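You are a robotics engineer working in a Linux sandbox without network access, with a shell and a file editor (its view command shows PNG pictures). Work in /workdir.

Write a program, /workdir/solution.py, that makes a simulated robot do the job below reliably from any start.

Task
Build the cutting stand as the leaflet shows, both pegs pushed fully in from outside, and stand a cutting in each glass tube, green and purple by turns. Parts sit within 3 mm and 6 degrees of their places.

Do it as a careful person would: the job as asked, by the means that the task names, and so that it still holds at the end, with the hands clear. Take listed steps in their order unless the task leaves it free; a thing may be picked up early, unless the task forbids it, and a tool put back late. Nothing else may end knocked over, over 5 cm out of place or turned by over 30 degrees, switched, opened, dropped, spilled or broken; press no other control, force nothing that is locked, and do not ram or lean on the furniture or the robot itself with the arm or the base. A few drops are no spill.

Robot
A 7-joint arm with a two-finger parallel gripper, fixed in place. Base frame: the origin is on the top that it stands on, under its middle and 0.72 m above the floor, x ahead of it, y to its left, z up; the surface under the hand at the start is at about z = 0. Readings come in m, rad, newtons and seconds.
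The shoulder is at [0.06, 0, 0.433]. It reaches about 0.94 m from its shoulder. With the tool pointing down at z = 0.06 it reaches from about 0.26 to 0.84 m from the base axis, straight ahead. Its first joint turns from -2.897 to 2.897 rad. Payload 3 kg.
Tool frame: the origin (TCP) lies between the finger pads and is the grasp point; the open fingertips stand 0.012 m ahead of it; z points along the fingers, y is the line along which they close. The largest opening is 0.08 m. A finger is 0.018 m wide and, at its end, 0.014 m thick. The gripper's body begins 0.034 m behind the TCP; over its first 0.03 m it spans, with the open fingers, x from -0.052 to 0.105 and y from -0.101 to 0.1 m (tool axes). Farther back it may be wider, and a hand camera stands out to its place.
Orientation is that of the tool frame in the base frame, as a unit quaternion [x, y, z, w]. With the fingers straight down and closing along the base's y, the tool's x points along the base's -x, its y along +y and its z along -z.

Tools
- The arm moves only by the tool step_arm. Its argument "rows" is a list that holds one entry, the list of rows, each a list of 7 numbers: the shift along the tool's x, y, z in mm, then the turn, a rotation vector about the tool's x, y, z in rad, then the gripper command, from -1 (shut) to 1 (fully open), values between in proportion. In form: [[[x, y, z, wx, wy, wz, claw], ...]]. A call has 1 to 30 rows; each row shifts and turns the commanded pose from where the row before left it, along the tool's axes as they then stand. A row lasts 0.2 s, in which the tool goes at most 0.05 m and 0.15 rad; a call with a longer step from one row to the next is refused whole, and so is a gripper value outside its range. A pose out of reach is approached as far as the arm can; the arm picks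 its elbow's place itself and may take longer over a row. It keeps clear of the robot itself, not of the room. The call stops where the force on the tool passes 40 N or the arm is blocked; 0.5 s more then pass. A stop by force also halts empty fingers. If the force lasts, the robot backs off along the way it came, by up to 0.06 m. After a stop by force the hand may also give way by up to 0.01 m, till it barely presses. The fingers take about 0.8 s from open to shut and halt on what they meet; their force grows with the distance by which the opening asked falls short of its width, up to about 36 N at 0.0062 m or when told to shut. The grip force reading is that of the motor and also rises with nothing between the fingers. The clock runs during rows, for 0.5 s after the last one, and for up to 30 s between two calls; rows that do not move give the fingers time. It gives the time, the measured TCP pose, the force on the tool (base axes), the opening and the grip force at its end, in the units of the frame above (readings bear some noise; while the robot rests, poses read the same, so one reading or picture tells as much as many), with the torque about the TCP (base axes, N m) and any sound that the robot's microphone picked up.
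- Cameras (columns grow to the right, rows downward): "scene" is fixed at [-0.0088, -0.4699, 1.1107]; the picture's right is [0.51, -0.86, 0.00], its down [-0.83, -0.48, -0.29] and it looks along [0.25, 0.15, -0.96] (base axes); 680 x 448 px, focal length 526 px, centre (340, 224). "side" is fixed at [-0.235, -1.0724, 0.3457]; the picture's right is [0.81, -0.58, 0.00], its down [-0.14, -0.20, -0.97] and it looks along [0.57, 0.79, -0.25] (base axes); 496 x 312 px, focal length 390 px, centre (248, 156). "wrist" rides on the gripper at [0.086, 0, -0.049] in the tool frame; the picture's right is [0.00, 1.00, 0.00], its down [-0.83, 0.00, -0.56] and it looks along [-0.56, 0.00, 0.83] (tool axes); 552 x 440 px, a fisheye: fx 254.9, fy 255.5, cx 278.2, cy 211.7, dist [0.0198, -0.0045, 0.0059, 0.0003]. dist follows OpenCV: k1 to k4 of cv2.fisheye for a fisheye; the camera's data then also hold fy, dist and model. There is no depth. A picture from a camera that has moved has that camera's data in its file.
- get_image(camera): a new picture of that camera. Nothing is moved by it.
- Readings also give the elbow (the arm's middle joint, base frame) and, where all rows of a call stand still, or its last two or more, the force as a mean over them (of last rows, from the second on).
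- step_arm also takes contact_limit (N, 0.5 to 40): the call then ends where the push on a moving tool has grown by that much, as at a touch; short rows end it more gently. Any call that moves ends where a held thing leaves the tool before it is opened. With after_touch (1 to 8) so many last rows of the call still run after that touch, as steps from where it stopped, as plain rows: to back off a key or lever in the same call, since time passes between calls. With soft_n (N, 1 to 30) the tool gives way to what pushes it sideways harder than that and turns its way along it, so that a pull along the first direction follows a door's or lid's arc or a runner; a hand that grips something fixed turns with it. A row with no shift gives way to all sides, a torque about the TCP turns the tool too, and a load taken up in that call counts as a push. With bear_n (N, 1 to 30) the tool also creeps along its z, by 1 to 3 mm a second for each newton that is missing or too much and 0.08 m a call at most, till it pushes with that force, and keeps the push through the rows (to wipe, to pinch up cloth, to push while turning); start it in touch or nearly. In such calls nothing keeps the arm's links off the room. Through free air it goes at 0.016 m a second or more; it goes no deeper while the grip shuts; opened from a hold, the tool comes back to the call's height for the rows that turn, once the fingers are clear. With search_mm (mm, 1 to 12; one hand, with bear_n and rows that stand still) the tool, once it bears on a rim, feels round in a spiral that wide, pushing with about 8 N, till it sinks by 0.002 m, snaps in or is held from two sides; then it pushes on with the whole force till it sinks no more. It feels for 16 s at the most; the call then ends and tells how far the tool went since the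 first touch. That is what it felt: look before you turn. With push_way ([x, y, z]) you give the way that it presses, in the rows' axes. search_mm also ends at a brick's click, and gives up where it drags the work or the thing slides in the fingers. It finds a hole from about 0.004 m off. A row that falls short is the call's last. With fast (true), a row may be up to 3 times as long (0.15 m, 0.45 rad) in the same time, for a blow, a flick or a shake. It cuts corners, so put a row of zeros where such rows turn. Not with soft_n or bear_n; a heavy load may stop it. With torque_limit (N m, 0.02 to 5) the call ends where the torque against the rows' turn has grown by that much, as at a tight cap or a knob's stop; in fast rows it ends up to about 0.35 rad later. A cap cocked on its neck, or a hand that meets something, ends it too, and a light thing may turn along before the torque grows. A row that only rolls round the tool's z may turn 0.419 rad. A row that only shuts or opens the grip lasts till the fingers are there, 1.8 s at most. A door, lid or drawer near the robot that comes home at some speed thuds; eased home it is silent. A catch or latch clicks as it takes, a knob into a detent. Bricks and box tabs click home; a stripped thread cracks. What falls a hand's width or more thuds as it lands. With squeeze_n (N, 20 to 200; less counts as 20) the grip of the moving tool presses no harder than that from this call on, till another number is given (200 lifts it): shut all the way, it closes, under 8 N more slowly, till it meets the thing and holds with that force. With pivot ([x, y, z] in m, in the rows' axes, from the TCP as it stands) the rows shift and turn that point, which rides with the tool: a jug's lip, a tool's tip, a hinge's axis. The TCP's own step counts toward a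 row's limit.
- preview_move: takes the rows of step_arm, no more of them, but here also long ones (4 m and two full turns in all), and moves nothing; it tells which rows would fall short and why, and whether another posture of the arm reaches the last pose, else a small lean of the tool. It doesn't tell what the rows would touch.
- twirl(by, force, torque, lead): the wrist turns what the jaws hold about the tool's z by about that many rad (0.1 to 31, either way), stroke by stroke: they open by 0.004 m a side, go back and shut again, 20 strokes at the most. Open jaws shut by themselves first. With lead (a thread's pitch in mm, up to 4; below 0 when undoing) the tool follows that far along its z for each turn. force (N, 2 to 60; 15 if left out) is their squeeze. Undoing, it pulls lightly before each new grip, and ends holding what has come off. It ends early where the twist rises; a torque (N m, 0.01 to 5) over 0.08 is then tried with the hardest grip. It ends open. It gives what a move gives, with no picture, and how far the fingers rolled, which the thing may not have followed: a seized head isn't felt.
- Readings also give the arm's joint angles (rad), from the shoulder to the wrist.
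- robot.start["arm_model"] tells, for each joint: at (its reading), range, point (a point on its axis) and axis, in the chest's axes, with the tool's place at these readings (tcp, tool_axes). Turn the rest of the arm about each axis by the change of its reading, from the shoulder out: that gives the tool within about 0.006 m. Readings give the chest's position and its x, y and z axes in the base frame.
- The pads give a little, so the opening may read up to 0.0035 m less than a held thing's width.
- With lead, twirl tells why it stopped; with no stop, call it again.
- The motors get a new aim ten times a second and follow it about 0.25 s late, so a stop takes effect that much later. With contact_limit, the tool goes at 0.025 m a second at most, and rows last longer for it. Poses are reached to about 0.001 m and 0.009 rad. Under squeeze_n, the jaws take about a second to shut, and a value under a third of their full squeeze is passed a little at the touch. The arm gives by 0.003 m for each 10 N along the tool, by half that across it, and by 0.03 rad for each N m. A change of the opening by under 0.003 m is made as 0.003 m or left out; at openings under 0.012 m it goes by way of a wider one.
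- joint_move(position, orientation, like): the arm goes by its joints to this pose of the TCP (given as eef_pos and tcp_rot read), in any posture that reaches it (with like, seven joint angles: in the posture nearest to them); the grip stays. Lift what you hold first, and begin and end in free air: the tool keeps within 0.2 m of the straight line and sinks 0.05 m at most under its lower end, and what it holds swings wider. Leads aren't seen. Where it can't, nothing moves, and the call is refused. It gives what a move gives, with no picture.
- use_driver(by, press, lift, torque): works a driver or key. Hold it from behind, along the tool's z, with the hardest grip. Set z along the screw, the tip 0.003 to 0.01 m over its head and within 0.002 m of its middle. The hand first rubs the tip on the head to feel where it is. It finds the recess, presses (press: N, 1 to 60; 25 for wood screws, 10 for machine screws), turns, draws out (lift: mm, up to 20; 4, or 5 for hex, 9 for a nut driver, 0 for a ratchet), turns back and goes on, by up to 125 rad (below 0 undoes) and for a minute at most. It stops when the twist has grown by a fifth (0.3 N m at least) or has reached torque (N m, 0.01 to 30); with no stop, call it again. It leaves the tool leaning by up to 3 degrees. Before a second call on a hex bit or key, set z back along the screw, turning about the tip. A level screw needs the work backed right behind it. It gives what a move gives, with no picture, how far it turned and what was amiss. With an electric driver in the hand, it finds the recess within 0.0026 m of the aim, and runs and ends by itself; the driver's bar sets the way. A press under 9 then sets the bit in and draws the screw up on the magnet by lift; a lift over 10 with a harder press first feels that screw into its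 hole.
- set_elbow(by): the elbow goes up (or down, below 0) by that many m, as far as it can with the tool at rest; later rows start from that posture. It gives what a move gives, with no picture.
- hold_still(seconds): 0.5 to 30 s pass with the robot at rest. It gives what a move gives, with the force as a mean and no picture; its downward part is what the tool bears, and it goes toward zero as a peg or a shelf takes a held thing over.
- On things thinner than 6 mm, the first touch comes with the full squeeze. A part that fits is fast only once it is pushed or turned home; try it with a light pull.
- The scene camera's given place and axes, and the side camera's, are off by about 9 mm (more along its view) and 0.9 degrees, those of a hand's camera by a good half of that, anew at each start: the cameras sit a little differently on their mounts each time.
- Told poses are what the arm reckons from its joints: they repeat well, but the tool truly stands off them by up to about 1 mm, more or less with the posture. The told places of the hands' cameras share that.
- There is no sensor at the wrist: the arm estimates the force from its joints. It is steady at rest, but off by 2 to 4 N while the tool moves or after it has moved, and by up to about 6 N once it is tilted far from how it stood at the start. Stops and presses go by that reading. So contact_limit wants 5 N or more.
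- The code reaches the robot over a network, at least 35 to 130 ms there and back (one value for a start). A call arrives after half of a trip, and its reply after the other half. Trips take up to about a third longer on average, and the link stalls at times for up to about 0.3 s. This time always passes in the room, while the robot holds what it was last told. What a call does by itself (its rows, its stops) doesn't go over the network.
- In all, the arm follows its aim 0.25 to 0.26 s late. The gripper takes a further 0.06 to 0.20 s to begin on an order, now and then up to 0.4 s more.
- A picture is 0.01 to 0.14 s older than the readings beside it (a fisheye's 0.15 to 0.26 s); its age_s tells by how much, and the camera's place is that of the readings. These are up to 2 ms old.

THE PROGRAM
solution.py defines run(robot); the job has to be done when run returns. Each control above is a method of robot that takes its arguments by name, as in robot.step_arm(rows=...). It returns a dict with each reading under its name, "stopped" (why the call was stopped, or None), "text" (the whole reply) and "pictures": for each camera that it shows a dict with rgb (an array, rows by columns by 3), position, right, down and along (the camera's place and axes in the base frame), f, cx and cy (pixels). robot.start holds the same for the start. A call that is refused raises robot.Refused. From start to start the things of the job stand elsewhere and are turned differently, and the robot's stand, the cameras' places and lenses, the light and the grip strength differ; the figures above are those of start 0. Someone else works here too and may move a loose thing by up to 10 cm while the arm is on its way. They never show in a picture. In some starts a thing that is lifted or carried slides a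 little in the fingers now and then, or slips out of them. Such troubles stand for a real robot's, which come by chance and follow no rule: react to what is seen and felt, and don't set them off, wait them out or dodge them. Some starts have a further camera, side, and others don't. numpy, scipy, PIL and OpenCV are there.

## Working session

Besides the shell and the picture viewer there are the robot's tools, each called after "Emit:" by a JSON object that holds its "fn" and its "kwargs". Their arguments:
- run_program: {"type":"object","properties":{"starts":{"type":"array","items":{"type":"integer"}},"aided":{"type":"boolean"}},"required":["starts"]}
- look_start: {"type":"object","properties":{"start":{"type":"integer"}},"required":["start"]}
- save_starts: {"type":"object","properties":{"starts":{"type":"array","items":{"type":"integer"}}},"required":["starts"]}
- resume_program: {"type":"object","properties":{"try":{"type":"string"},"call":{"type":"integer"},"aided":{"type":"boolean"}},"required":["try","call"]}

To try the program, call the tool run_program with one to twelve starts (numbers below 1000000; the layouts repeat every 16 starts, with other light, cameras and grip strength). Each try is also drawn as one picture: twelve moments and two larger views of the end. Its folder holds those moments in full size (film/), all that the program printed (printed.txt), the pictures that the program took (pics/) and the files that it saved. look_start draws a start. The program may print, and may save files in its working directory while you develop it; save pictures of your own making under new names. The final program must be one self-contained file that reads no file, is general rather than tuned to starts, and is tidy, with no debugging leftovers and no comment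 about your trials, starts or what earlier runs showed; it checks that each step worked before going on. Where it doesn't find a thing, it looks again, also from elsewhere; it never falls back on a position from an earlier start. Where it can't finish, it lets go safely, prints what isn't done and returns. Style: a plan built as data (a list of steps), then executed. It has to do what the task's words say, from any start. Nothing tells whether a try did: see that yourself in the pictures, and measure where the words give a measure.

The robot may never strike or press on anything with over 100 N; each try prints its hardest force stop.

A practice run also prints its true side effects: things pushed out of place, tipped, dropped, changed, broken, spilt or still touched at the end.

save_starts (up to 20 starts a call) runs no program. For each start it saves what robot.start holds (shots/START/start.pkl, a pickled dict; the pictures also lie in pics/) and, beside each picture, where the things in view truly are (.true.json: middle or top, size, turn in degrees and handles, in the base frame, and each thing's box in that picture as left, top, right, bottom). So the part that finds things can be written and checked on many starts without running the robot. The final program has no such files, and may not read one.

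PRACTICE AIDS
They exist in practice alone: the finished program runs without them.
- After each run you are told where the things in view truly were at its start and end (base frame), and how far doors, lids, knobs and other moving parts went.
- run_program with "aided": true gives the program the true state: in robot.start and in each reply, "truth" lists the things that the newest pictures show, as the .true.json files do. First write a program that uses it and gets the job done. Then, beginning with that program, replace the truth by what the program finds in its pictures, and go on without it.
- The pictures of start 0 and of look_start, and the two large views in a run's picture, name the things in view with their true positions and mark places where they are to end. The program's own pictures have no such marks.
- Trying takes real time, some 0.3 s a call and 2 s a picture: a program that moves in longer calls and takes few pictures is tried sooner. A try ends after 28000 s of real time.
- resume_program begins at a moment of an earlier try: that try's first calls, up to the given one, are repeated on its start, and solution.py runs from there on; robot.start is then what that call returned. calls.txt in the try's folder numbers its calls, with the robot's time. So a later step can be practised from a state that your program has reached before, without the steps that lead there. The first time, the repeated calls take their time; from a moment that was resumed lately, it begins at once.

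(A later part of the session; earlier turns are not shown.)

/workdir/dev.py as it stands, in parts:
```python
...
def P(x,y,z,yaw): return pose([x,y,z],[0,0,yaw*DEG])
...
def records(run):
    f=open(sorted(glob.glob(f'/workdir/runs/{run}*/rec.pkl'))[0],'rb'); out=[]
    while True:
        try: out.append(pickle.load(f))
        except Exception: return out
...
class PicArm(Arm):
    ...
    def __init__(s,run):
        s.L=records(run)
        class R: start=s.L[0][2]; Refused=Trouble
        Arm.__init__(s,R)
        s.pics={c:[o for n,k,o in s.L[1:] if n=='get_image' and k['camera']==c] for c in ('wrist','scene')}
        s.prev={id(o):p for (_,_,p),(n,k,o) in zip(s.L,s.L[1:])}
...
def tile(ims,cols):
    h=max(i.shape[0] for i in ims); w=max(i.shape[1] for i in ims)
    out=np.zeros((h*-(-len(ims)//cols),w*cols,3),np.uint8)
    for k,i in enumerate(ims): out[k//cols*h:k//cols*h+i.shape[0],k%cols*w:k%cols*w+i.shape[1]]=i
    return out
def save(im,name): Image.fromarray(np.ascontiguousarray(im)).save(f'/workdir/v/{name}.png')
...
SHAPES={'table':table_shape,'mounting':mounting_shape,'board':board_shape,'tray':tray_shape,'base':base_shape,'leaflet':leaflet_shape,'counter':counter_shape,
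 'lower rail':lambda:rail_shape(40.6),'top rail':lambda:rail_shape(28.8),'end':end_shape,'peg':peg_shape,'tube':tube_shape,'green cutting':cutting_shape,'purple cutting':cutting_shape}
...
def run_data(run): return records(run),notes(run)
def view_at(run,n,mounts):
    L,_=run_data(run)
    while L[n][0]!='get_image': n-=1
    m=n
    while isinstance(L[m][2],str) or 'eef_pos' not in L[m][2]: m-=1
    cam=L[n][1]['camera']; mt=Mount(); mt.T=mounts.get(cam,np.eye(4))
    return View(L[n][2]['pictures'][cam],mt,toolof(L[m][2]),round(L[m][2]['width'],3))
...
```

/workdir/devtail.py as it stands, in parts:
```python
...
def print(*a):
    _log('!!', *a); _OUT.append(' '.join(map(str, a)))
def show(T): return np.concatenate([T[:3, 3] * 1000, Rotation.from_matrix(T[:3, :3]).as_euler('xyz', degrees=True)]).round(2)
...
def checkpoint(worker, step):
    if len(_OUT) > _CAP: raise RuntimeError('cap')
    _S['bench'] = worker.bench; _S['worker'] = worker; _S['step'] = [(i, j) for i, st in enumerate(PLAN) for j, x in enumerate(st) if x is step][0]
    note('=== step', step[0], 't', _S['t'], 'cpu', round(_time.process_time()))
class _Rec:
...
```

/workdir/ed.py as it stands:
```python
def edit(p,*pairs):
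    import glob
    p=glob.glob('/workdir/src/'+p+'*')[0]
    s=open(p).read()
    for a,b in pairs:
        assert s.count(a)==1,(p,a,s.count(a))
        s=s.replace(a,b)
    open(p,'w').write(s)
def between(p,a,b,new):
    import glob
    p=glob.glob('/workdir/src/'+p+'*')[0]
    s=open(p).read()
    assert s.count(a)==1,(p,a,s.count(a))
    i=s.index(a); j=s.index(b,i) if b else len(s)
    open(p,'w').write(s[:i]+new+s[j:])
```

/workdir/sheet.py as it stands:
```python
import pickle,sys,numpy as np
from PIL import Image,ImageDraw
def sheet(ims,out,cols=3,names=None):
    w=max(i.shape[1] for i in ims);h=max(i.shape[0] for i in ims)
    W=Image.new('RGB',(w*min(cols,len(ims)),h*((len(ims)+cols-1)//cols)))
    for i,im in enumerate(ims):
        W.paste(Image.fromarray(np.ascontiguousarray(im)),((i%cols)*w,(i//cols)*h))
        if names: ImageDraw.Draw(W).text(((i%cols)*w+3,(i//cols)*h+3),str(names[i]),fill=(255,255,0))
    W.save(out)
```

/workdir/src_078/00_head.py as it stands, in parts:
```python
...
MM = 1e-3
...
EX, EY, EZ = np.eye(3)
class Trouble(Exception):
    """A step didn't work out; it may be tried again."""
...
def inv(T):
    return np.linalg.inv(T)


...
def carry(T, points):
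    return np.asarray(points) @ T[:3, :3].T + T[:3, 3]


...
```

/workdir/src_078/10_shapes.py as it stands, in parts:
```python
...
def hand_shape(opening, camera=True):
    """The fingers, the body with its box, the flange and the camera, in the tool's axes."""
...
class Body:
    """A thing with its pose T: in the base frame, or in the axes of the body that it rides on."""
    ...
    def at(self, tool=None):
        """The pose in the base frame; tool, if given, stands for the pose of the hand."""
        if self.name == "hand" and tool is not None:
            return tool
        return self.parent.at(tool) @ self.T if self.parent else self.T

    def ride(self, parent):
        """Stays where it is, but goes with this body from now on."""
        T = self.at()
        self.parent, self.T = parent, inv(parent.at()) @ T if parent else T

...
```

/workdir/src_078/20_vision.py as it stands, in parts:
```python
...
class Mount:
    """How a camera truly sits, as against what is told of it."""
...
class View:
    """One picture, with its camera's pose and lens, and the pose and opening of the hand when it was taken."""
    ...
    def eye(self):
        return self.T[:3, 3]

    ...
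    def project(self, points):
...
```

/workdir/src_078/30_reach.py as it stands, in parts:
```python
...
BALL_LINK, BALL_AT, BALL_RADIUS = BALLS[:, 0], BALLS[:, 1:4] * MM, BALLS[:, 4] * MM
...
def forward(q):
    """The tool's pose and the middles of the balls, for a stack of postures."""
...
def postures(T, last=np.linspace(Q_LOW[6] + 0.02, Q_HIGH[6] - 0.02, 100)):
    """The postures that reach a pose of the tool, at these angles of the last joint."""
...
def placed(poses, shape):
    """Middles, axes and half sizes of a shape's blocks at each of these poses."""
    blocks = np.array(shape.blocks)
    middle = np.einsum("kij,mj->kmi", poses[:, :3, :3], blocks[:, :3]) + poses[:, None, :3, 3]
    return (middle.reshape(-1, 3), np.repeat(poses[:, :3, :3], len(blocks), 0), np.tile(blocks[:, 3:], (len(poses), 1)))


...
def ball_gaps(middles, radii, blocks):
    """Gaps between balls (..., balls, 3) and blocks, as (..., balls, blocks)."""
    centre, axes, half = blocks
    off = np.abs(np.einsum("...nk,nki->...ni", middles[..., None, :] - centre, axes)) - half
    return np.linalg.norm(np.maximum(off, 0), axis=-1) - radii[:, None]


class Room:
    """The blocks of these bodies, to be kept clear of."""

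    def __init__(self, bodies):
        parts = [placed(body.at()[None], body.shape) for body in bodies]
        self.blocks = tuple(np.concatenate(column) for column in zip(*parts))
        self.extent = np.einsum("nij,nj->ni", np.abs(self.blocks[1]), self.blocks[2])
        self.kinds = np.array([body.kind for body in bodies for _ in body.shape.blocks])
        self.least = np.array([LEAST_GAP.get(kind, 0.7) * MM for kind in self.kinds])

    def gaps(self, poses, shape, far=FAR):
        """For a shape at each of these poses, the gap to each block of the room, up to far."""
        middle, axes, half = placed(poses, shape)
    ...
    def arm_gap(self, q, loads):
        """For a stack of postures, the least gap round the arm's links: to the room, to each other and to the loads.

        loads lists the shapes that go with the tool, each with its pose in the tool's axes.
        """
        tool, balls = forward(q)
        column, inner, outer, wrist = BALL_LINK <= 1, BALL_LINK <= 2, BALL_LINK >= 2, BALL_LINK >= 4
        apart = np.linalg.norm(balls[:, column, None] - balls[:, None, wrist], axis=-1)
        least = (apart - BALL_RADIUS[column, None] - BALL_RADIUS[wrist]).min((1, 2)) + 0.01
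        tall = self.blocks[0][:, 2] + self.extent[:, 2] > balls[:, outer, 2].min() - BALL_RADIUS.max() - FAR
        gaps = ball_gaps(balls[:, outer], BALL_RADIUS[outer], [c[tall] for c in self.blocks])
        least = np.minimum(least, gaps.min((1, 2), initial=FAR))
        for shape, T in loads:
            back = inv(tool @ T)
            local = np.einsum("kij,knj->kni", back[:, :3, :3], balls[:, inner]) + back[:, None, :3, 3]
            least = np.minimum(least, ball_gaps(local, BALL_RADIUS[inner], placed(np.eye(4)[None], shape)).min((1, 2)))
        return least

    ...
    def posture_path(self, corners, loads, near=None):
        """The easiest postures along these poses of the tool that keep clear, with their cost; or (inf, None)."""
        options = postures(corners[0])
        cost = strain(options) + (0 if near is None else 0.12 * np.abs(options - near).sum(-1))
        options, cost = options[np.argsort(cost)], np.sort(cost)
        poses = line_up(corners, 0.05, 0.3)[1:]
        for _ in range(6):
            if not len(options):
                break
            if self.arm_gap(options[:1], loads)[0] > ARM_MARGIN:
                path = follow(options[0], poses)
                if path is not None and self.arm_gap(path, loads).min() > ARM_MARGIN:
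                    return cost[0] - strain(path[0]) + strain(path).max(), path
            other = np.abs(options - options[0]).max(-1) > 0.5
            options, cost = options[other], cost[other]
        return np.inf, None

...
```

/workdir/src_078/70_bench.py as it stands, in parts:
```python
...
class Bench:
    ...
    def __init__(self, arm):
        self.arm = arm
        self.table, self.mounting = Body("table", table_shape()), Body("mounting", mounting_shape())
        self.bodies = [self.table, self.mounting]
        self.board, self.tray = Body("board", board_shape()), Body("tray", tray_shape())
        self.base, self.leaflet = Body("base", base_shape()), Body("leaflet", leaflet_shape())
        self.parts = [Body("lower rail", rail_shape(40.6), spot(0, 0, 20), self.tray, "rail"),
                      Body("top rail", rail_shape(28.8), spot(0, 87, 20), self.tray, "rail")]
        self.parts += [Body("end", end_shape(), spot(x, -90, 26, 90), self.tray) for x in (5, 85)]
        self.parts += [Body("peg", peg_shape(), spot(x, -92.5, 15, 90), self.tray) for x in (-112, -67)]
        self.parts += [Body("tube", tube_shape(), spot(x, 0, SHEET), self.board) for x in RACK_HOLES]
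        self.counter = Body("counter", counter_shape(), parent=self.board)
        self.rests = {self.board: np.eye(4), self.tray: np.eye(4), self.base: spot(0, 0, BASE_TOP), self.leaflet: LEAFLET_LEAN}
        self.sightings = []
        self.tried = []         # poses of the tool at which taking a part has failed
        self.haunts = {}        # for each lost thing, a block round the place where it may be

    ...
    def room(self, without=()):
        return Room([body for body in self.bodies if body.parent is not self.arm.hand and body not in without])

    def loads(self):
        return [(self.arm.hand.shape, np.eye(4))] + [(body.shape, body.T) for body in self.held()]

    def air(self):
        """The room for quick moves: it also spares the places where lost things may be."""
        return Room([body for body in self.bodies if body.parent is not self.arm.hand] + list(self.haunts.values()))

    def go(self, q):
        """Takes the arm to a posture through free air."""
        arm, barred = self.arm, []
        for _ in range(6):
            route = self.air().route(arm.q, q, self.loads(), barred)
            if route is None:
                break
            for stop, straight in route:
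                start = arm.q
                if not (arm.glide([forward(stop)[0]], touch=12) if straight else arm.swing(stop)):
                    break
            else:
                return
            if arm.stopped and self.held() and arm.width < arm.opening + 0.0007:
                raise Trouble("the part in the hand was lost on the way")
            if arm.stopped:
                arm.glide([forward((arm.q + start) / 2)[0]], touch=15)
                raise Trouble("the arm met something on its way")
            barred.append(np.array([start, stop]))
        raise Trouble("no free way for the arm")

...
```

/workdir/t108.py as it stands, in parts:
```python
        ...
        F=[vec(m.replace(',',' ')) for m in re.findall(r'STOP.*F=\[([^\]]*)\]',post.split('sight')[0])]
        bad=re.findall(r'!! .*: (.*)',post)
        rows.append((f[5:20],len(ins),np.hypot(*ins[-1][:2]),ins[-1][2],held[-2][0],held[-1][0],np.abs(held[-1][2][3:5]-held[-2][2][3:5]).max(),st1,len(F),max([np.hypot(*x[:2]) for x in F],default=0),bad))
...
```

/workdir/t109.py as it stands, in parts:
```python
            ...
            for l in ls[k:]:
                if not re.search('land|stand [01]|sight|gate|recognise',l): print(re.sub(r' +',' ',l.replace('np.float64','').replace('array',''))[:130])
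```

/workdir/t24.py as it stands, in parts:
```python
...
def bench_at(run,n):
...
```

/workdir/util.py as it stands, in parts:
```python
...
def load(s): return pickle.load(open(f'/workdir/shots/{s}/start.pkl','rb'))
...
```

```bash
cd /workdir && sed -i "s/'cpu', round(_time.process_time()))/'cpu', round(_time.process_time()), 'MB', __import__('resource').getrusage(0).ru_maxrss \/\/ 1000)/" devtail.py && cat > t111.py <<'EOF'
from t24 import *
run='078_start30044'
L,_=run_data(run)
for lo,hi in((609,632),(739,752)):
  w=bench_at(run,628 if lo<700 else 760); b=w.bench; room=b.air(); loads=b.loads()
  for n in range(lo,hi):
    name,kw,o=L[n]
    if name=='joint_move':
        q=np.array(kw['like'])
        print(n,q.round(2),show(forward(q)[0]).round(),'REF' if isinstance(o,str) else np.array(o['joint angles']).round(2), room.arm_gap(q[None],loads[:1]).round(3))
    else: print(n,name,o.get('joint angles'))
EOF
./py t111.py; grep -c REFUSED runs/07[038]*/log.txt | tr '\n' ' '; cat runs/0[5-7]*/log.txt | grep REFUSED | cut -d']' -f2 | sort | uniq -c
```

```text
609 step_arm [0.52, 1.012, 0.051, 1.545, -0.033, 1.025, 0.051]
610 step_arm [0.515, 0.894, 0.056, 1.611, -0.031, 1.075, 0.052]
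611 [-0.47  0.7   0.74  2.28 -0.97  0.5   0.21] [ 526.  196.  127.  179.    2. -132.] [-0.45  0.68  0.72  2.28 -0.94  0.48  0.18] [0.03]
612 [-1.44  0.78  1.41  2.88 -1.92 -0.3   0.36] [ 304.  251.  348. -180.   60.  -95.] REF [0.013]
613 [-0.94  0.73  1.06  2.58 -1.43  0.09  0.27] [ 444.  238.  212.  173.   31. -119.] [-0.92  0.7   1.05  2.59 -1.39  0.07  0.25] [0.03]
614 [-1.44  0.78  1.41  2.88 -1.92 -0.3   0.36] [ 304.  251.  348. -180.   60.  -95.] REF [0.013]
615 [-1.23  0.79  1.41  2.66 -1.18  0.28  0.08] [ 444.  239.  272.  173.   30. -119.] [-1.23  0.78  1.41  2.67 -1.15  0.27  0.06] [0.03]
616 [-1.43  1.21  1.11  2.91 -1.93  0.06 -0.01] [ 304.  251.  288. -180.   60.  -95.] REF [0.019]
617 [-1.33  0.99  1.26  2.79 -1.54  0.17  0.02] [ 381.  235.  259.  173.   43. -110.] [-1.31  0.96  1.25  2.79 -1.52  0.13  0.02] [0.03]
618 [-1.43  1.21  1.11  2.91 -1.93  0.06 -0.01] [ 304.  251.  288. -180.   60.  -95.] REF [0.019]
619 [-1.54  0.96  1.73  2.62 -1.75  0.01  0.48] [ 471.  233.  465. -162.   63. -102.] [-1.54  0.99  1.73  2.62 -1.75  0.04  0.47] [0.03]
620 [-1.44  0.78  1.41  2.88 -1.92 -0.3   0.36] [ 304.  251.  348. -180.   60.  -95.] REF [0.013]
621 [-1.48  1.01  1.77  2.71 -1.54  0.09  0.22] [ 423.  275.  456. -162.   59.  -93.] [-1.48  1.01  1.77  2.71 -1.56  0.09  0.24] [0.03]
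622 [-1.44  0.78  1.41  2.88 -1.92 -0.3   0.36] [ 304.  251.  348. -180.   60.  -95.] REF [0.013]
623 [-1.4   1.    1.88  2.62 -1.39  0.21  0.15] [ 440.  304.  496. -157.   56.  -89.] [-1.4   1.    1.89  2.62 -1.39  0.22  0.16] [0.03]
624 [-1.44  0.78  1.41  2.88 -1.92 -0.3   0.36] [ 304.  251.  348. -180.   60.  -95.] REF [0.013]
625 [-1.39  1.12  2.03  2.58 -1.23  0.42  0.06] [ 439.  305.  556. -157.   56.  -89.] [-1.39  1.12  2.04  2.58 -1.23  0.41  0.06] [0.03]
626 [-1.44  0.78  1.41  2.88 -1.92 -0.3   0.36] [ 304.  251.  348. -180.   60.  -95.] REF [0.013]
627 [-1.41  0.95  1.72  2.73 -1.57  0.06  0.21] [ 398.  296.  429. -161.   56.  -87.] [-1.41  0.95  1.72  2.73 -1.57  0.06  0.21] [0.03]
628 [-1.44  0.78  1.41  2.88 -1.92 -0.3   0.36] [ 304.  251.  348. -180.   60.  -95.] REF [0.013]
629 [-0.27  0.93  1.47  1.73 -0.77  1.66 -1.81] [444. 411. 375. 167.  13.   0.] [-0.27  0.89  1.44  1.74 -0.74  1.64 -1.83] [0.03]
630 [ 0.7   0.78  0.53  1.47 -0.57  2.05 -3.28] [360. 418. 288. 180.  60.  85.] [ 0.69  0.79  0.54  1.46 -0.58  2.06 -3.27] [0.03]
631 step_arm [0.693, 0.787, 0.543, 1.466, -0.581, 2.058, -3.272]
739 step_arm [1.203, 0.822, 0.136, 1.972, 0.143, 0.754, 0.012]
740 step_arm [1.19, 0.695, 0.148, 2.033, 0.143, 0.819, 0.024]
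741 [ 0.8  -0.2   0.    2.15  0.    1.19 -0.01] [ 405.  353.  487. -180.    0. -134.] [ 0.78 -0.2   0.02  2.15  0.    1.2  -0.02] [0.03]
742 [-0.13  0.38  0.89  2.28 -1.02  0.38  0.53] [ 460.  418.  278. -170.   20. -118.] [-0.1   0.36  0.85  2.29 -0.99  0.37  0.52] [0.03]
743 [-1.44  0.58  1.63  2.54 -2.22 -0.57  0.99] [ 370.  248.  422. -180.   60.  -95.] REF [0.03]
744 [-0.77  0.47  1.24  2.41 -1.6  -0.1   0.75] [ 456.  361.  343. -178.   44. -112.] [-0.75  0.45  1.22  2.41 -1.61 -0.12  0.78] [0.03]
745 [-1.44  0.58  1.63  2.54 -2.22 -0.57  0.99] [ 370.  248.  422. -180.   60.  -95.] [-1.44  0.58  1.63  2.54 -2.22 -0.57  0.99] [0.03]
746 [-1.45  0.77  1.41  2.89 -1.93 -0.31  0.36] [ 303.  248.  348. -180.   60.  -95.] REF [0.012]
747 [-1.45  0.68  1.52  2.71 -2.07 -0.44  0.68] [ 345.  245.  383. -178.   61.  -95.] [-1.45  0.67  1.52  2.72 -2.06 -0.44  0.66] [0.03]
748 [-1.45  0.77  1.41  2.89 -1.93 -0.31  0.36] [ 303.  248.  348. -180.   60.  -95.] REF [0.012]
749 [-1.45  0.77  1.41  2.89 -1.93 -0.31  0.36] [ 303.  248.  348. -180.   60.  -95.] REF [0.012]
750 [-1.19  0.53  1.55  2.55 -1.91 -0.37  0.81] [ 379.  322.  401. -178.   56.  -97.] [-1.19  0.51  1.55  2.56 -1.85 -0.39  0.76] [0.03]
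751 [-1.45  0.77  1.41  2.89 -1.93 -0.31  0.36] [ 303.  248.  348. -180.   60.  -95.] REF [0.012]
runs/070_start30012/log.txt:1 runs/070_start30021/log.txt:0 runs/070_start30024/log.txt:3 runs/070_start30025/log.txt:0 runs/070_start30026/log.txt:0 runs/070_start30027/log.txt:1 runs/070_start30028/log.txt:3 runs/070_start30029/log.txt:1 runs/070_start30030/log.txt:2 runs/070_start30031/log.txt:2 runs/070_start30032/log.txt:3 runs/070_start30033/log.txt:0 runs/073_start30027/log.txt:0 runs/073_start30028/log.txt:0 runs/073_start30034/log.txt:3 runs/073_start30035/log.txt:1 runs/073_start30036/log.txt:1 runs/073_start30037/log.txt:0 runs/073_start30038/log.txt:0 runs/073_start30039/log.txt:8 runs/073_start30040/log.txt:4 runs/073_start30041/log.txt:1 runs/073_start30042/log.txt:1 runs/073_start30043/log.txt:2 runs/078_start20000/log.txt:9 runs/078_start30007/log.txt:8 runs/078_start30012/log.txt:1 runs/078_start30028/log.txt:0 runs/078_start30036/log.txt:0 runs/078_start30038/log.txt:8 runs/078_start30039/log.txt:8 runs/078_start30044/log.txt:55 runs/078_start30045/log.txt:1 runs/078_start30046/log.txt:0 runs/078_start30047/log.txt:6 runs/078_start30048/log.txt:6     256  REFUSED joint_move: it found no way there; nothing moved
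```

```bash
cd /workdir && cat > t112.py <<'EOF'
from dev import *
import os
out=[]
for f in sorted(glob.glob('runs/*/rec.pkl')):
    run=f.split('/')[1]
    if os.path.getsize(f)<5e6: continue
    L=records(run); q0=None
    for n,(name,kw,o) in enumerate(L):
        if name=='joint_move' and 'like' in kw and q0 is not None: out.append((run,n,q0,np.array(kw['like']),None if isinstance(o,str) else np.array(o['joint angles']),w))
        if not isinstance(o,str) and 'joint angles' in o: q0=np.array(o['joint angles']); w=o['width']
pickle.dump(out,open('v/jm.pkl','wb')); print(len(out))
EOF
./py t112.py; cat > t113.py <<'EOF'
from dev import *
D=pickle.load(open('v/jm.pkl','rb'))
def selfgaps(q,w):
    tool,balls=forward(q[None])
    column, inner, outer, wrist = BALL_LINK <= 1, BALL_LINK <= 2, BALL_LINK >= 2, BALL_LINK >= 4
    apart = np.linalg.norm(balls[:, column, None] - balls[:, None, wrist], axis=-1)
    a=(apart - BALL_RADIUS[column, None] - BALL_RADIUS[wrist])[0]
    g=ball_gaps(carry(inv(tool[0]),balls[0,inner])[None],BALL_RADIUS[inner],placed(np.eye(4)[None],hand_shape(round(w,3))))[0]
    return round(a.min()*1000),tuple(map(int,np.unravel_index(a.argmin(),a.shape))),round(g.min()*1000),tuple(map(int,np.unravel_index(g.argmin(),g.shape)))
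seen=set()
for run,n,q0,q,got,w in D:
    s=selfgaps(q,w); step=np.abs(q-q0).max()
    key=(run,tuple(q.round(1)),got is None)
    if ((got is None and step<=0.65) or (got is not None and min(s[0],s[2])<22)) and key not in seen:
        seen.add(key); print(run[:3],run[9:],n,'REF' if got is None else ('ok',np.abs(got-q).max().round(2),selfgaps(got,w)[::2]),round(step,2),q.round(2),s)
EOF
./py t113.py | sed 's/np.float64//g' | head -80
```

```text
2983
078 20000 386 REF 0.61 [ 0.41  0.55 -1.31  2.14 -1.78 -0.13 -3.43] (169, (7, 1), 322, (2, 9))
078 20000 422 ('ok', (0.05), (69, 21)) 0.72 [-0.14 -0.31  0.31  2.86  2.83 -0.57 -1.41] (71, (5, 8), 19, (1, 7))
078 30007 275 REF 0.64 [-0.97 -0.44 -0.13  2.26 -1.44  0.29 -1.55] (153, (7, 1), 377, (3, 9))
078 30038 625 REF 0.28 [ 0.09  0.36  1.32  2.85 -1.79  1.32 -3.44] (8, (5, 3), 134, (4, 9))
078 30044 614 REF 0.53 [-1.44  0.78  1.41  2.88 -1.92 -0.3   0.36] (3, (5, 3), 87, (4, 7))
078 30044 617 ('ok', (0.03), (20, 150)) 0.39 [-1.33  0.99  1.26  2.79 -1.54  0.17  0.02] (21, (5, 3), 151, (4, 7))
078 30044 618 REF 0.41 [-1.43  1.21  1.11  2.91 -1.93  0.06 -0.01] (9, (5, 3), 113, (4, 7))
078 30044 755 REF 0.61 [-1.43  1.18  1.11  2.91 -1.93  0.04 -0.01] (9, (5, 3), 111, (4, 7))
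078 30044 814 ('ok', (0.15), (33, 102)) 0.31 [-1.55  0.99  1.38  2.84 -1.98 -0.15  0.3 ] (17, (5, 3), 103, (4, 7))
078 30048 309 ('ok', (0.06), (13, 115)) 1.7 [ 0.37 -1.11 -1.4   2.85 -1.27  1.18 -2.02] (12, (3, 3), 115, (2, 9))
078 30048 420 REF 0.63 [ 0.17 -0.19 -0.28  2.75  2.57 -0.56 -1.43] (96, (3, 9), 40, (2, 7))
```

```bash
cd /workdir && ./py - <<'EOF'
from ed import edit
edit('30',('''    """The blocks of these bodies, to be kept clear of."""

    def __init__(self, bodies):
''','''    """The blocks of these bodies, to be kept clear of; no way starts near one of the shunned postures."""

    def __init__(self, bodies, shunned=()):
        self.shunned = np.reshape(shunned, (-1, 1, 7))
'''),('''.min((1, 2)) + 0.01
''','''.min((1, 2)) - 0.005
'''),('''        options = postures(corners[0])
        cost = strain''','''        options = postures(corners[0])
        options = options[(np.abs(options - self.shunned).max(-1) > 0.4).all(0)]
        cost = strain'''))
edit('70',('''        self.haunts = {} ''','''        self.unreached = []     # postures that the arm has found no way to
        self.haunts = {} '''),
('''and body not in without])''','''and body not in without], self.unreached)'''),
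('''        return Room([body for body in self.bodies if body.parent is not self.arm.hand] + list(self.haunts.values()))''',
'''        return Room([body for body in (*self.bodies, *self.haunts.values()) if body.parent is not self.arm.hand], self.unreached)'''),
('''        raise Trouble("no free way for the arm")''','''        self.unreached.append(q)
        raise Trouble("no free way for the arm")'''))
EOF
cat > lg.sh <<'EOF'
#!/bin/bash
grep -v -E "land |stand [01]" /workdir/runs/$1/log.txt | sed 's/np.float64//g; s/  */ /g; s/array//g; s/\([0-9]\.[0-9][0-9]\)[0-9]*/\1/g' | cut -c1-170
EOF
chmod +x lg.sh; ./lg.sh 078_start30048 | sed -n '/cutting in tube 1/,$p' | grep -v -E "recognise|gate" | head -90
```

```text
[467] === step green cutting in tube 1 t 854.7 cpu 80
[467] take green cutting True ((3.1), ([ 4.51, -2.47, 102.04, 180. , 60. , -28.72]))
[475] take green cutting True ((2.4), ([ 4.36, -2.73, 112.04, 180. , 60. , -32.02]))
[483] width 0.00 squeeze 8.7 off [-0.07 -0.74 -0.21 -0.06 0.13 0.13]
[489] held 0.83 41 [ 1.85 -2.13 2.24 -23.65 -4.68 -13.67]
[492] held 0.84 38 [ 2.09 -0.48 1.84 -6.96 -1.69 -3.87]
[492] before [ 1.49 -1.25 -0.07]
[496] held 0.71 42 [-1.18 -0.68 0.15 -9.48 -1.39 -5.51]
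[496] inside [ 2.12 -1.35 -16.25]
[503] sight green cutting Match(share=(0.94), count=18) [ 5.59 -1.51 0.63 4.45 -5.73 -70.38]
[506] sight green cutting Match(share=(0.94), count=36) [ 5.56 -2.94 -0.3 0.53 -5.95 -63.75]
[506] === step purple cutting in tube 2 t 922.8 cpu 87
[506] take purple cutting True ((4.6), ([ -9.35, 5.08, 105.22, -180. , 60. , 151.49]))
[513] take purple cutting True ((4.3), ([ -9.68, 4.42, 105.22, -180. , 60. , 155.43]))
!! purple cutting in tube 2: the purple cutting isn't where it was
[518] === step green cutting in tube 3 t 942.0 cpu 89
[530] search purple cutting True [ 117.41 -730.38 0.97 77.38 -60.06 73.29]
[530] take green cutting True ((3.9), ([ 4.63, -2.23, 112.04, 180. , 60. , -25.76]))
[537] take green cutting True ((3.2), ([ 4.64, -2.22, 112.04, -180. , 60. , -25.61]))
[545] width 0.00 squeeze 8.1 off [-0.69 -0.06 -0.04 0.11 -0.02 -0.09]
[553] held 0.82 40 [ 0.86 0.7 0.51 2.18 -0.01 1.41]
[556] held 0.87 39 [ 0.87 0.26 0.5 -2. 0.2 -1.16]
[556] before [-0.6 -1.38 0.25]
[560] held 0.82 40 [0.24 0.33 0.15 0.24 0.51 0.33]
[560] inside [ -2.14 -0.65 -19.15]
[568] sight green cutting Match(share=(0.88), count=18) [ 5.3 -1.99 -0.1 4.72 -3.73 -29.74]
[572] sight green cutting Match(share=(0.97), count=36) [ 3.95 5.92 0.43 6.35 -3.27 -35.55]
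[572] === step purple cutting in tube 4 t 1035.5 cpu 98
[572] take purple cutting True ((4.5), ([ 9.86, -4.01, 93.22, 180. , 60. , -22.12]))
[580] take purple cutting True ((4.2), ([ 8.67, -6.17, 93.22, 180. , 60. , -35.45]))
[588] width 0.00 squeeze 8.0 off [-0.29 0.34 0.13 0.06 0.12 -0.09]
[595] held 0.93 43 [ 5.7 -3.57 4.93 -19.56 -1.38 -10.52]
[598] held 0.89 44 [ 7.53 -1.03 5.26 -8.47 0.56 -4.35]
[598] before [-0.59 0.69 -1.26]
 [601] STOP row 3 touch F=[-1.7, 1.4, -1.3]
[603] held 0.86 43 [ 7.37 -1.33 5.28 -9.62 1.58 -5.87]
[603] inside [ -2.32 2.56 -22.51]
 [604] STOP row 4 touch F=[-0.7, 0.4, -1.3]
 [605] STOP row 2 touch F=[-1.4, 1.0, -0.1]
 [606] STOP row 2 touch F=[-0.9, 1.3, 0.6]
[613] sight purple cutting Match(share=(0.72), count=18) [14.93 9.97 1.91 0.72 -6.63 36.75]
[616] sight purple cutting Match(share=(0.38), count=36) [-1.72 -1.18 -0.82 0.93 -4.34 27.12]
[621] sight purple cutting Match(share=(0.5), count=34) [ 5.75 -5.49 -1.72 -4.78 -6.13 26.22]
[625] sight purple cutting Match(share=(0.45), count=42) [ 7.53 9.6 13.73 -2.7 -3.94 32.85]
!! purple cutting in tube 4: the purple cutting doesn't show on the stand
[625] === step green cutting in tube 5 t 1123.2 cpu 106
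[638] search purple cutting True [384.55 -53.32 134.15 -90.1 -23.48 116.96]
[638] take green cutting True ((2.4), ([ 4.44, -2.6 , 112.04, 180. , 60. , -30.35]))
[646] take green cutting True ((2.8), ([ 4.65, -2.2 , 112.04, 180. , 60. , -25.39]))
[654] width 0.00 squeeze 8.7 off [-0.4 0.03 0.29 -0.13 -0.16 0.06]
[660] held 0.87 38 [ 2.19 1.51 1.11 9.06 -0.38 5.15]
[663] held 0.88 40 [ 0.65 0.89 -0.39 5.72 0.29 3.5 ]
[663] before [-0.61 0.12 2.47]
[667] held 0.84 38 [ 2.29 1.37 1.23 8.84 -1.99 4.9 ]
[667] inside [ 2.65 -2.2 -19.43]
[674] sight green cutting Match(share=(0.94), count=18) [ 1.99 5.75 1.9 1.57 -4.93 -33.59]
[677] sight green cutting Match(share=(0.91), count=36) [ 2.23 4.78 0.17 1.46 -4.92 -39.96]
[677] === step purple cutting in tube 2 t 1206.2 cpu 113
[677] take purple cutting True ((13.3), ([ 9.28, 2.25, 102.35, -180. , 75. , 13.63]))
[684] take purple cutting True ((13.6), ([ 9.27, 2.29, 102.35, -180. , 75. , 13.87]))
[692] width 0.00 squeeze 7.8 off [-0.02 -0.24 0.17 -0.03 0.02 -0.06]
[698] held 0.92 38 [-3.97 0.21 -0.95 -1.97 0.01 -0.59]
[701] held 0.89 38 [-6.17 -0.15 -2.18 -3.67 -0.02 -0.55]
[701] before [-0.8 -0.98 1.98]
[705] held 0.74 38 [-6.43 -0.13 -2.15 -3.54 -0.01 -0.48]
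[705] inside [ -0.78 -1.35 -17.7 ]
 [706] STOP row 3 touch F=[1.4, -1.0, -1.6]
 [707] STOP row 2 touch F=[-0.1, 0.0, -2.3]
 [708] STOP row 1 touch F=[1.6, -0.5, -1.7]
 [709] STOP row 1 touch F=[1.2, -0.7, -2.1]
!! purple cutting in tube 2: the purple cutting doesn't go all the way down
[709] === step purple cutting in tube 4 t 1259.7 cpu 115
[714] held 0.75 40 [-5.31 4.19 -1.09 22.16 -1.26 6.5 ]
[717] held 0.8 40 [-7.06 3.91 -1.09 20.26 -1.05 5.97]
[733] search purple cutting True [ -23.9 -602.46 1.48 -79.11 -65.42 -10.73]
[733] take purple cutting True ((7.4), ([ 10.03, -3.73, 108.22, 180. , 45. , -20.42]))
[739] take purple cutting True ((6.7), ([ 10.04, -3.7 , 108.22, 180. , 45. , -20.21]))
[747] width 0.00 squeeze 7.2 off [ 0.13 0.1 -0.44 0.04 -0.04 0.19]
[753] held 0.95 39 [-0.79 0.76 0.17 0.89 -2.14 0.88]
[756] held 0.9 39 [-0.9 1.41 -0.65 3.31 2.18 3.4 ]
[756] before [2.41 8.7 0.05]
[758] held 0.87 39 [-0.92 0.74 -0.09 0.87 -1.76 1.01]
[758] before [-1.21 -8.09 0.93]
[760] held 0.95 39 [-0.34 0.68 0.81 0.61 -2.75 0.57]
[760] before [-0.01 -1.96 -0.56]
 [763] STOP row 2 touch F=[-0.3, -0.1, 2.0]
 [764] STOP row 2 touch F=[-0.2, 0.9, -0.8]
[766] held 0.79 39 [ 0.59 0.43 1.63 -1.05 -1.11 -1.32]
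[766] inside [0.42 0.9 1.92]
[768] held 0.78 41 [-2.86 1.12 -1.09 2.12 -3.37 2.21]
```

```bash
cd /workdir && cat > t114.py <<'EOF'
"""collect hover states of cuttings: wrist view + external views + state"""
from dev import *
import re
out=[]
for f in sorted(glob.glob(sys.argv[1]+'*/log.txt')):
    run=f.split('/')[1]; L,N=run_data(run); txt=open(f).read()
    for n,t,st in N:
        if t.strip()!='before' or not any(p=='hand' and k=='cutting' for _,k,_,_,_,p in st['bodies']): continue
        if n+1>=len(L) or L[n+1][0]!='get_image': continue
        ext=[m for m in (n+1,n+2) if L[m][0]=='get_image']
        after=txt[txt.index(f'[{n}]   before'):].split('=== step')[0]
        m=[x[0] for x in N if x[0]>n and x[1].strip()=='inside'][:1]
        views=[view_at(run,k,st['mounts']) for k in [n]+ext+m]
        for v in views: v.rgb=v.rgb.astype(np.uint8); v.hand=None
        out.append(dict(run=run,n=n,st=st,views=[v.__dict__|{'mount':v.mount.T} for v in views],ext=len(ext),stop='STOP' in after.split('inside')[0],bad=re.findall(r'!! .*: (.*)',after),width=L[n-1][2].get('width')))
pickle.dump(out,open('v/hover'+sys.argv[1][-3:]+'.pkl','wb')); print(len(out))
EOF
./py t114.py runs/078; cat > hov.py <<'EOF'
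from dev import *
H=sum((pickle.load(open(f,'rb')) for f in sorted(glob.glob('v/hover*.pkl'))),[])
def case(k):
    h=H[k]; st=h['st']; views=[]
    for i,d in enumerate(h['views']):
        v=View.__new__(View); v.__dict__.update(d); v.mount=Mount(); v.mount.T=d['mount']; v.rgb=v.rgb.astype(np.float32)
        v.hand=Body('hand',hand_shape(0.004,camera=v.dist is None)); views.append(v)
    hand=Body('hand',None,views[0].tool); B=[]; part=None
    for (name,kind,col,W,T,par),known in zip(st['bodies'],st['known']):
        if name not in SHAPES or not known: continue
        b=Body(name,SHAPES[name](),W,kind=kind,colour=col); b.par=par
        if par=='hand': b.parent=hand; b.T=T; part=b
        B.append(b)
    for b in B:
        if b.par and b.par!='hand': b.ride(([x for x in B if x.name==b.par] or [None])[0])
    return h,views,B,part
def crop(v,pts,half,zoom,marks):
    c=v.project(pts).mean(0); M=np.array([[zoom,0,-zoom*c[0]+half*zoom],[0,zoom,-zoom*c[1]+half*zoom]],np.float32)
    im=cv2.warpAffine(v.rgb.clip(0,255).astype(np.uint8),M,(int(2*half*zoom),)*2,flags=cv2.INTER_CUBIC)
    for u in (v.project(marks)-c+half)*zoom: cv2.circle(im,tuple(int(x*16) for x in u),20,(255,0,0),-1,cv2.LINE_AA,4)
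    return im
if __name__=='__main__':
    for k,h in enumerate(H):
        if h['stop'] or h['bad']: print(k,h['run'],h['n'],h['stop'],h['bad'],show(h['st']['grip'][0]).round())
    ims=[]
    for k in map(int,sys.argv[1:]):
        h,V,B,part=case(k); P=carry(part.at(),np.outer([0,30,60,90,130],EZ)*MM)
        row=[crop(V[0],P[:3],200,1,P)]+[crop(v,P[:3],50,4,P) for v in V[1:1+h['ext']]]
        row+=[np.zeros((4,4,3),np.uint8)]*(3-len(row))+[crop(V[-1],carry(part.at(V[-1].tool),np.outer([0,30,60],EZ)*MM),200,1,P[:0])]
        ims+=row
    if ims: save(tile(ims,4),'p')
EOF
./py hov.py
```

```text
66
10 078_start30012 394 True ["the green cutting doesn't go all the way down"] [  7.  -4. 104. 180.  60. -26.]
16 078_start30028 409 True ['the green cutting slipped out of the fingers'] [   0.    4.  101. -180.   75.   87.]
37 078_start30044 414 True ["the green cutting doesn't go all the way down"] [ -4.   3. 102. 180.  60. 142.]
39 078_start30044 522 True ["the green cutting doesn't go all the way down"] [  -3.    9.  102. -180.   75.  107.]
40 078_start30044 529 True ["the green cutting doesn't go all the way down"] [  -3.    9.  102. -180.   75.  107.]
60 078_start30048 598 True ["the purple cutting doesn't show on the stand"] [  9.  -6.  93. 180.  60. -35.]
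62 078_start30048 701 False ["the purple cutting doesn't go all the way down"] [   9.    2.  102. -180.   75.   14.]
63 078_start30048 760 True ["the purple cutting doesn't go all the way down"] [ 10.  -4. 108. 180.  45. -20.]
64 078_start30048 772 False ["the purple cutting doesn't go all the way down"] [ 10.  -4. 108. 180.  45. -20.]
```

```bash
cd /workdir && ./py hov.py 60 16 10 39 >/dev/null
```

```text
(no output)
```

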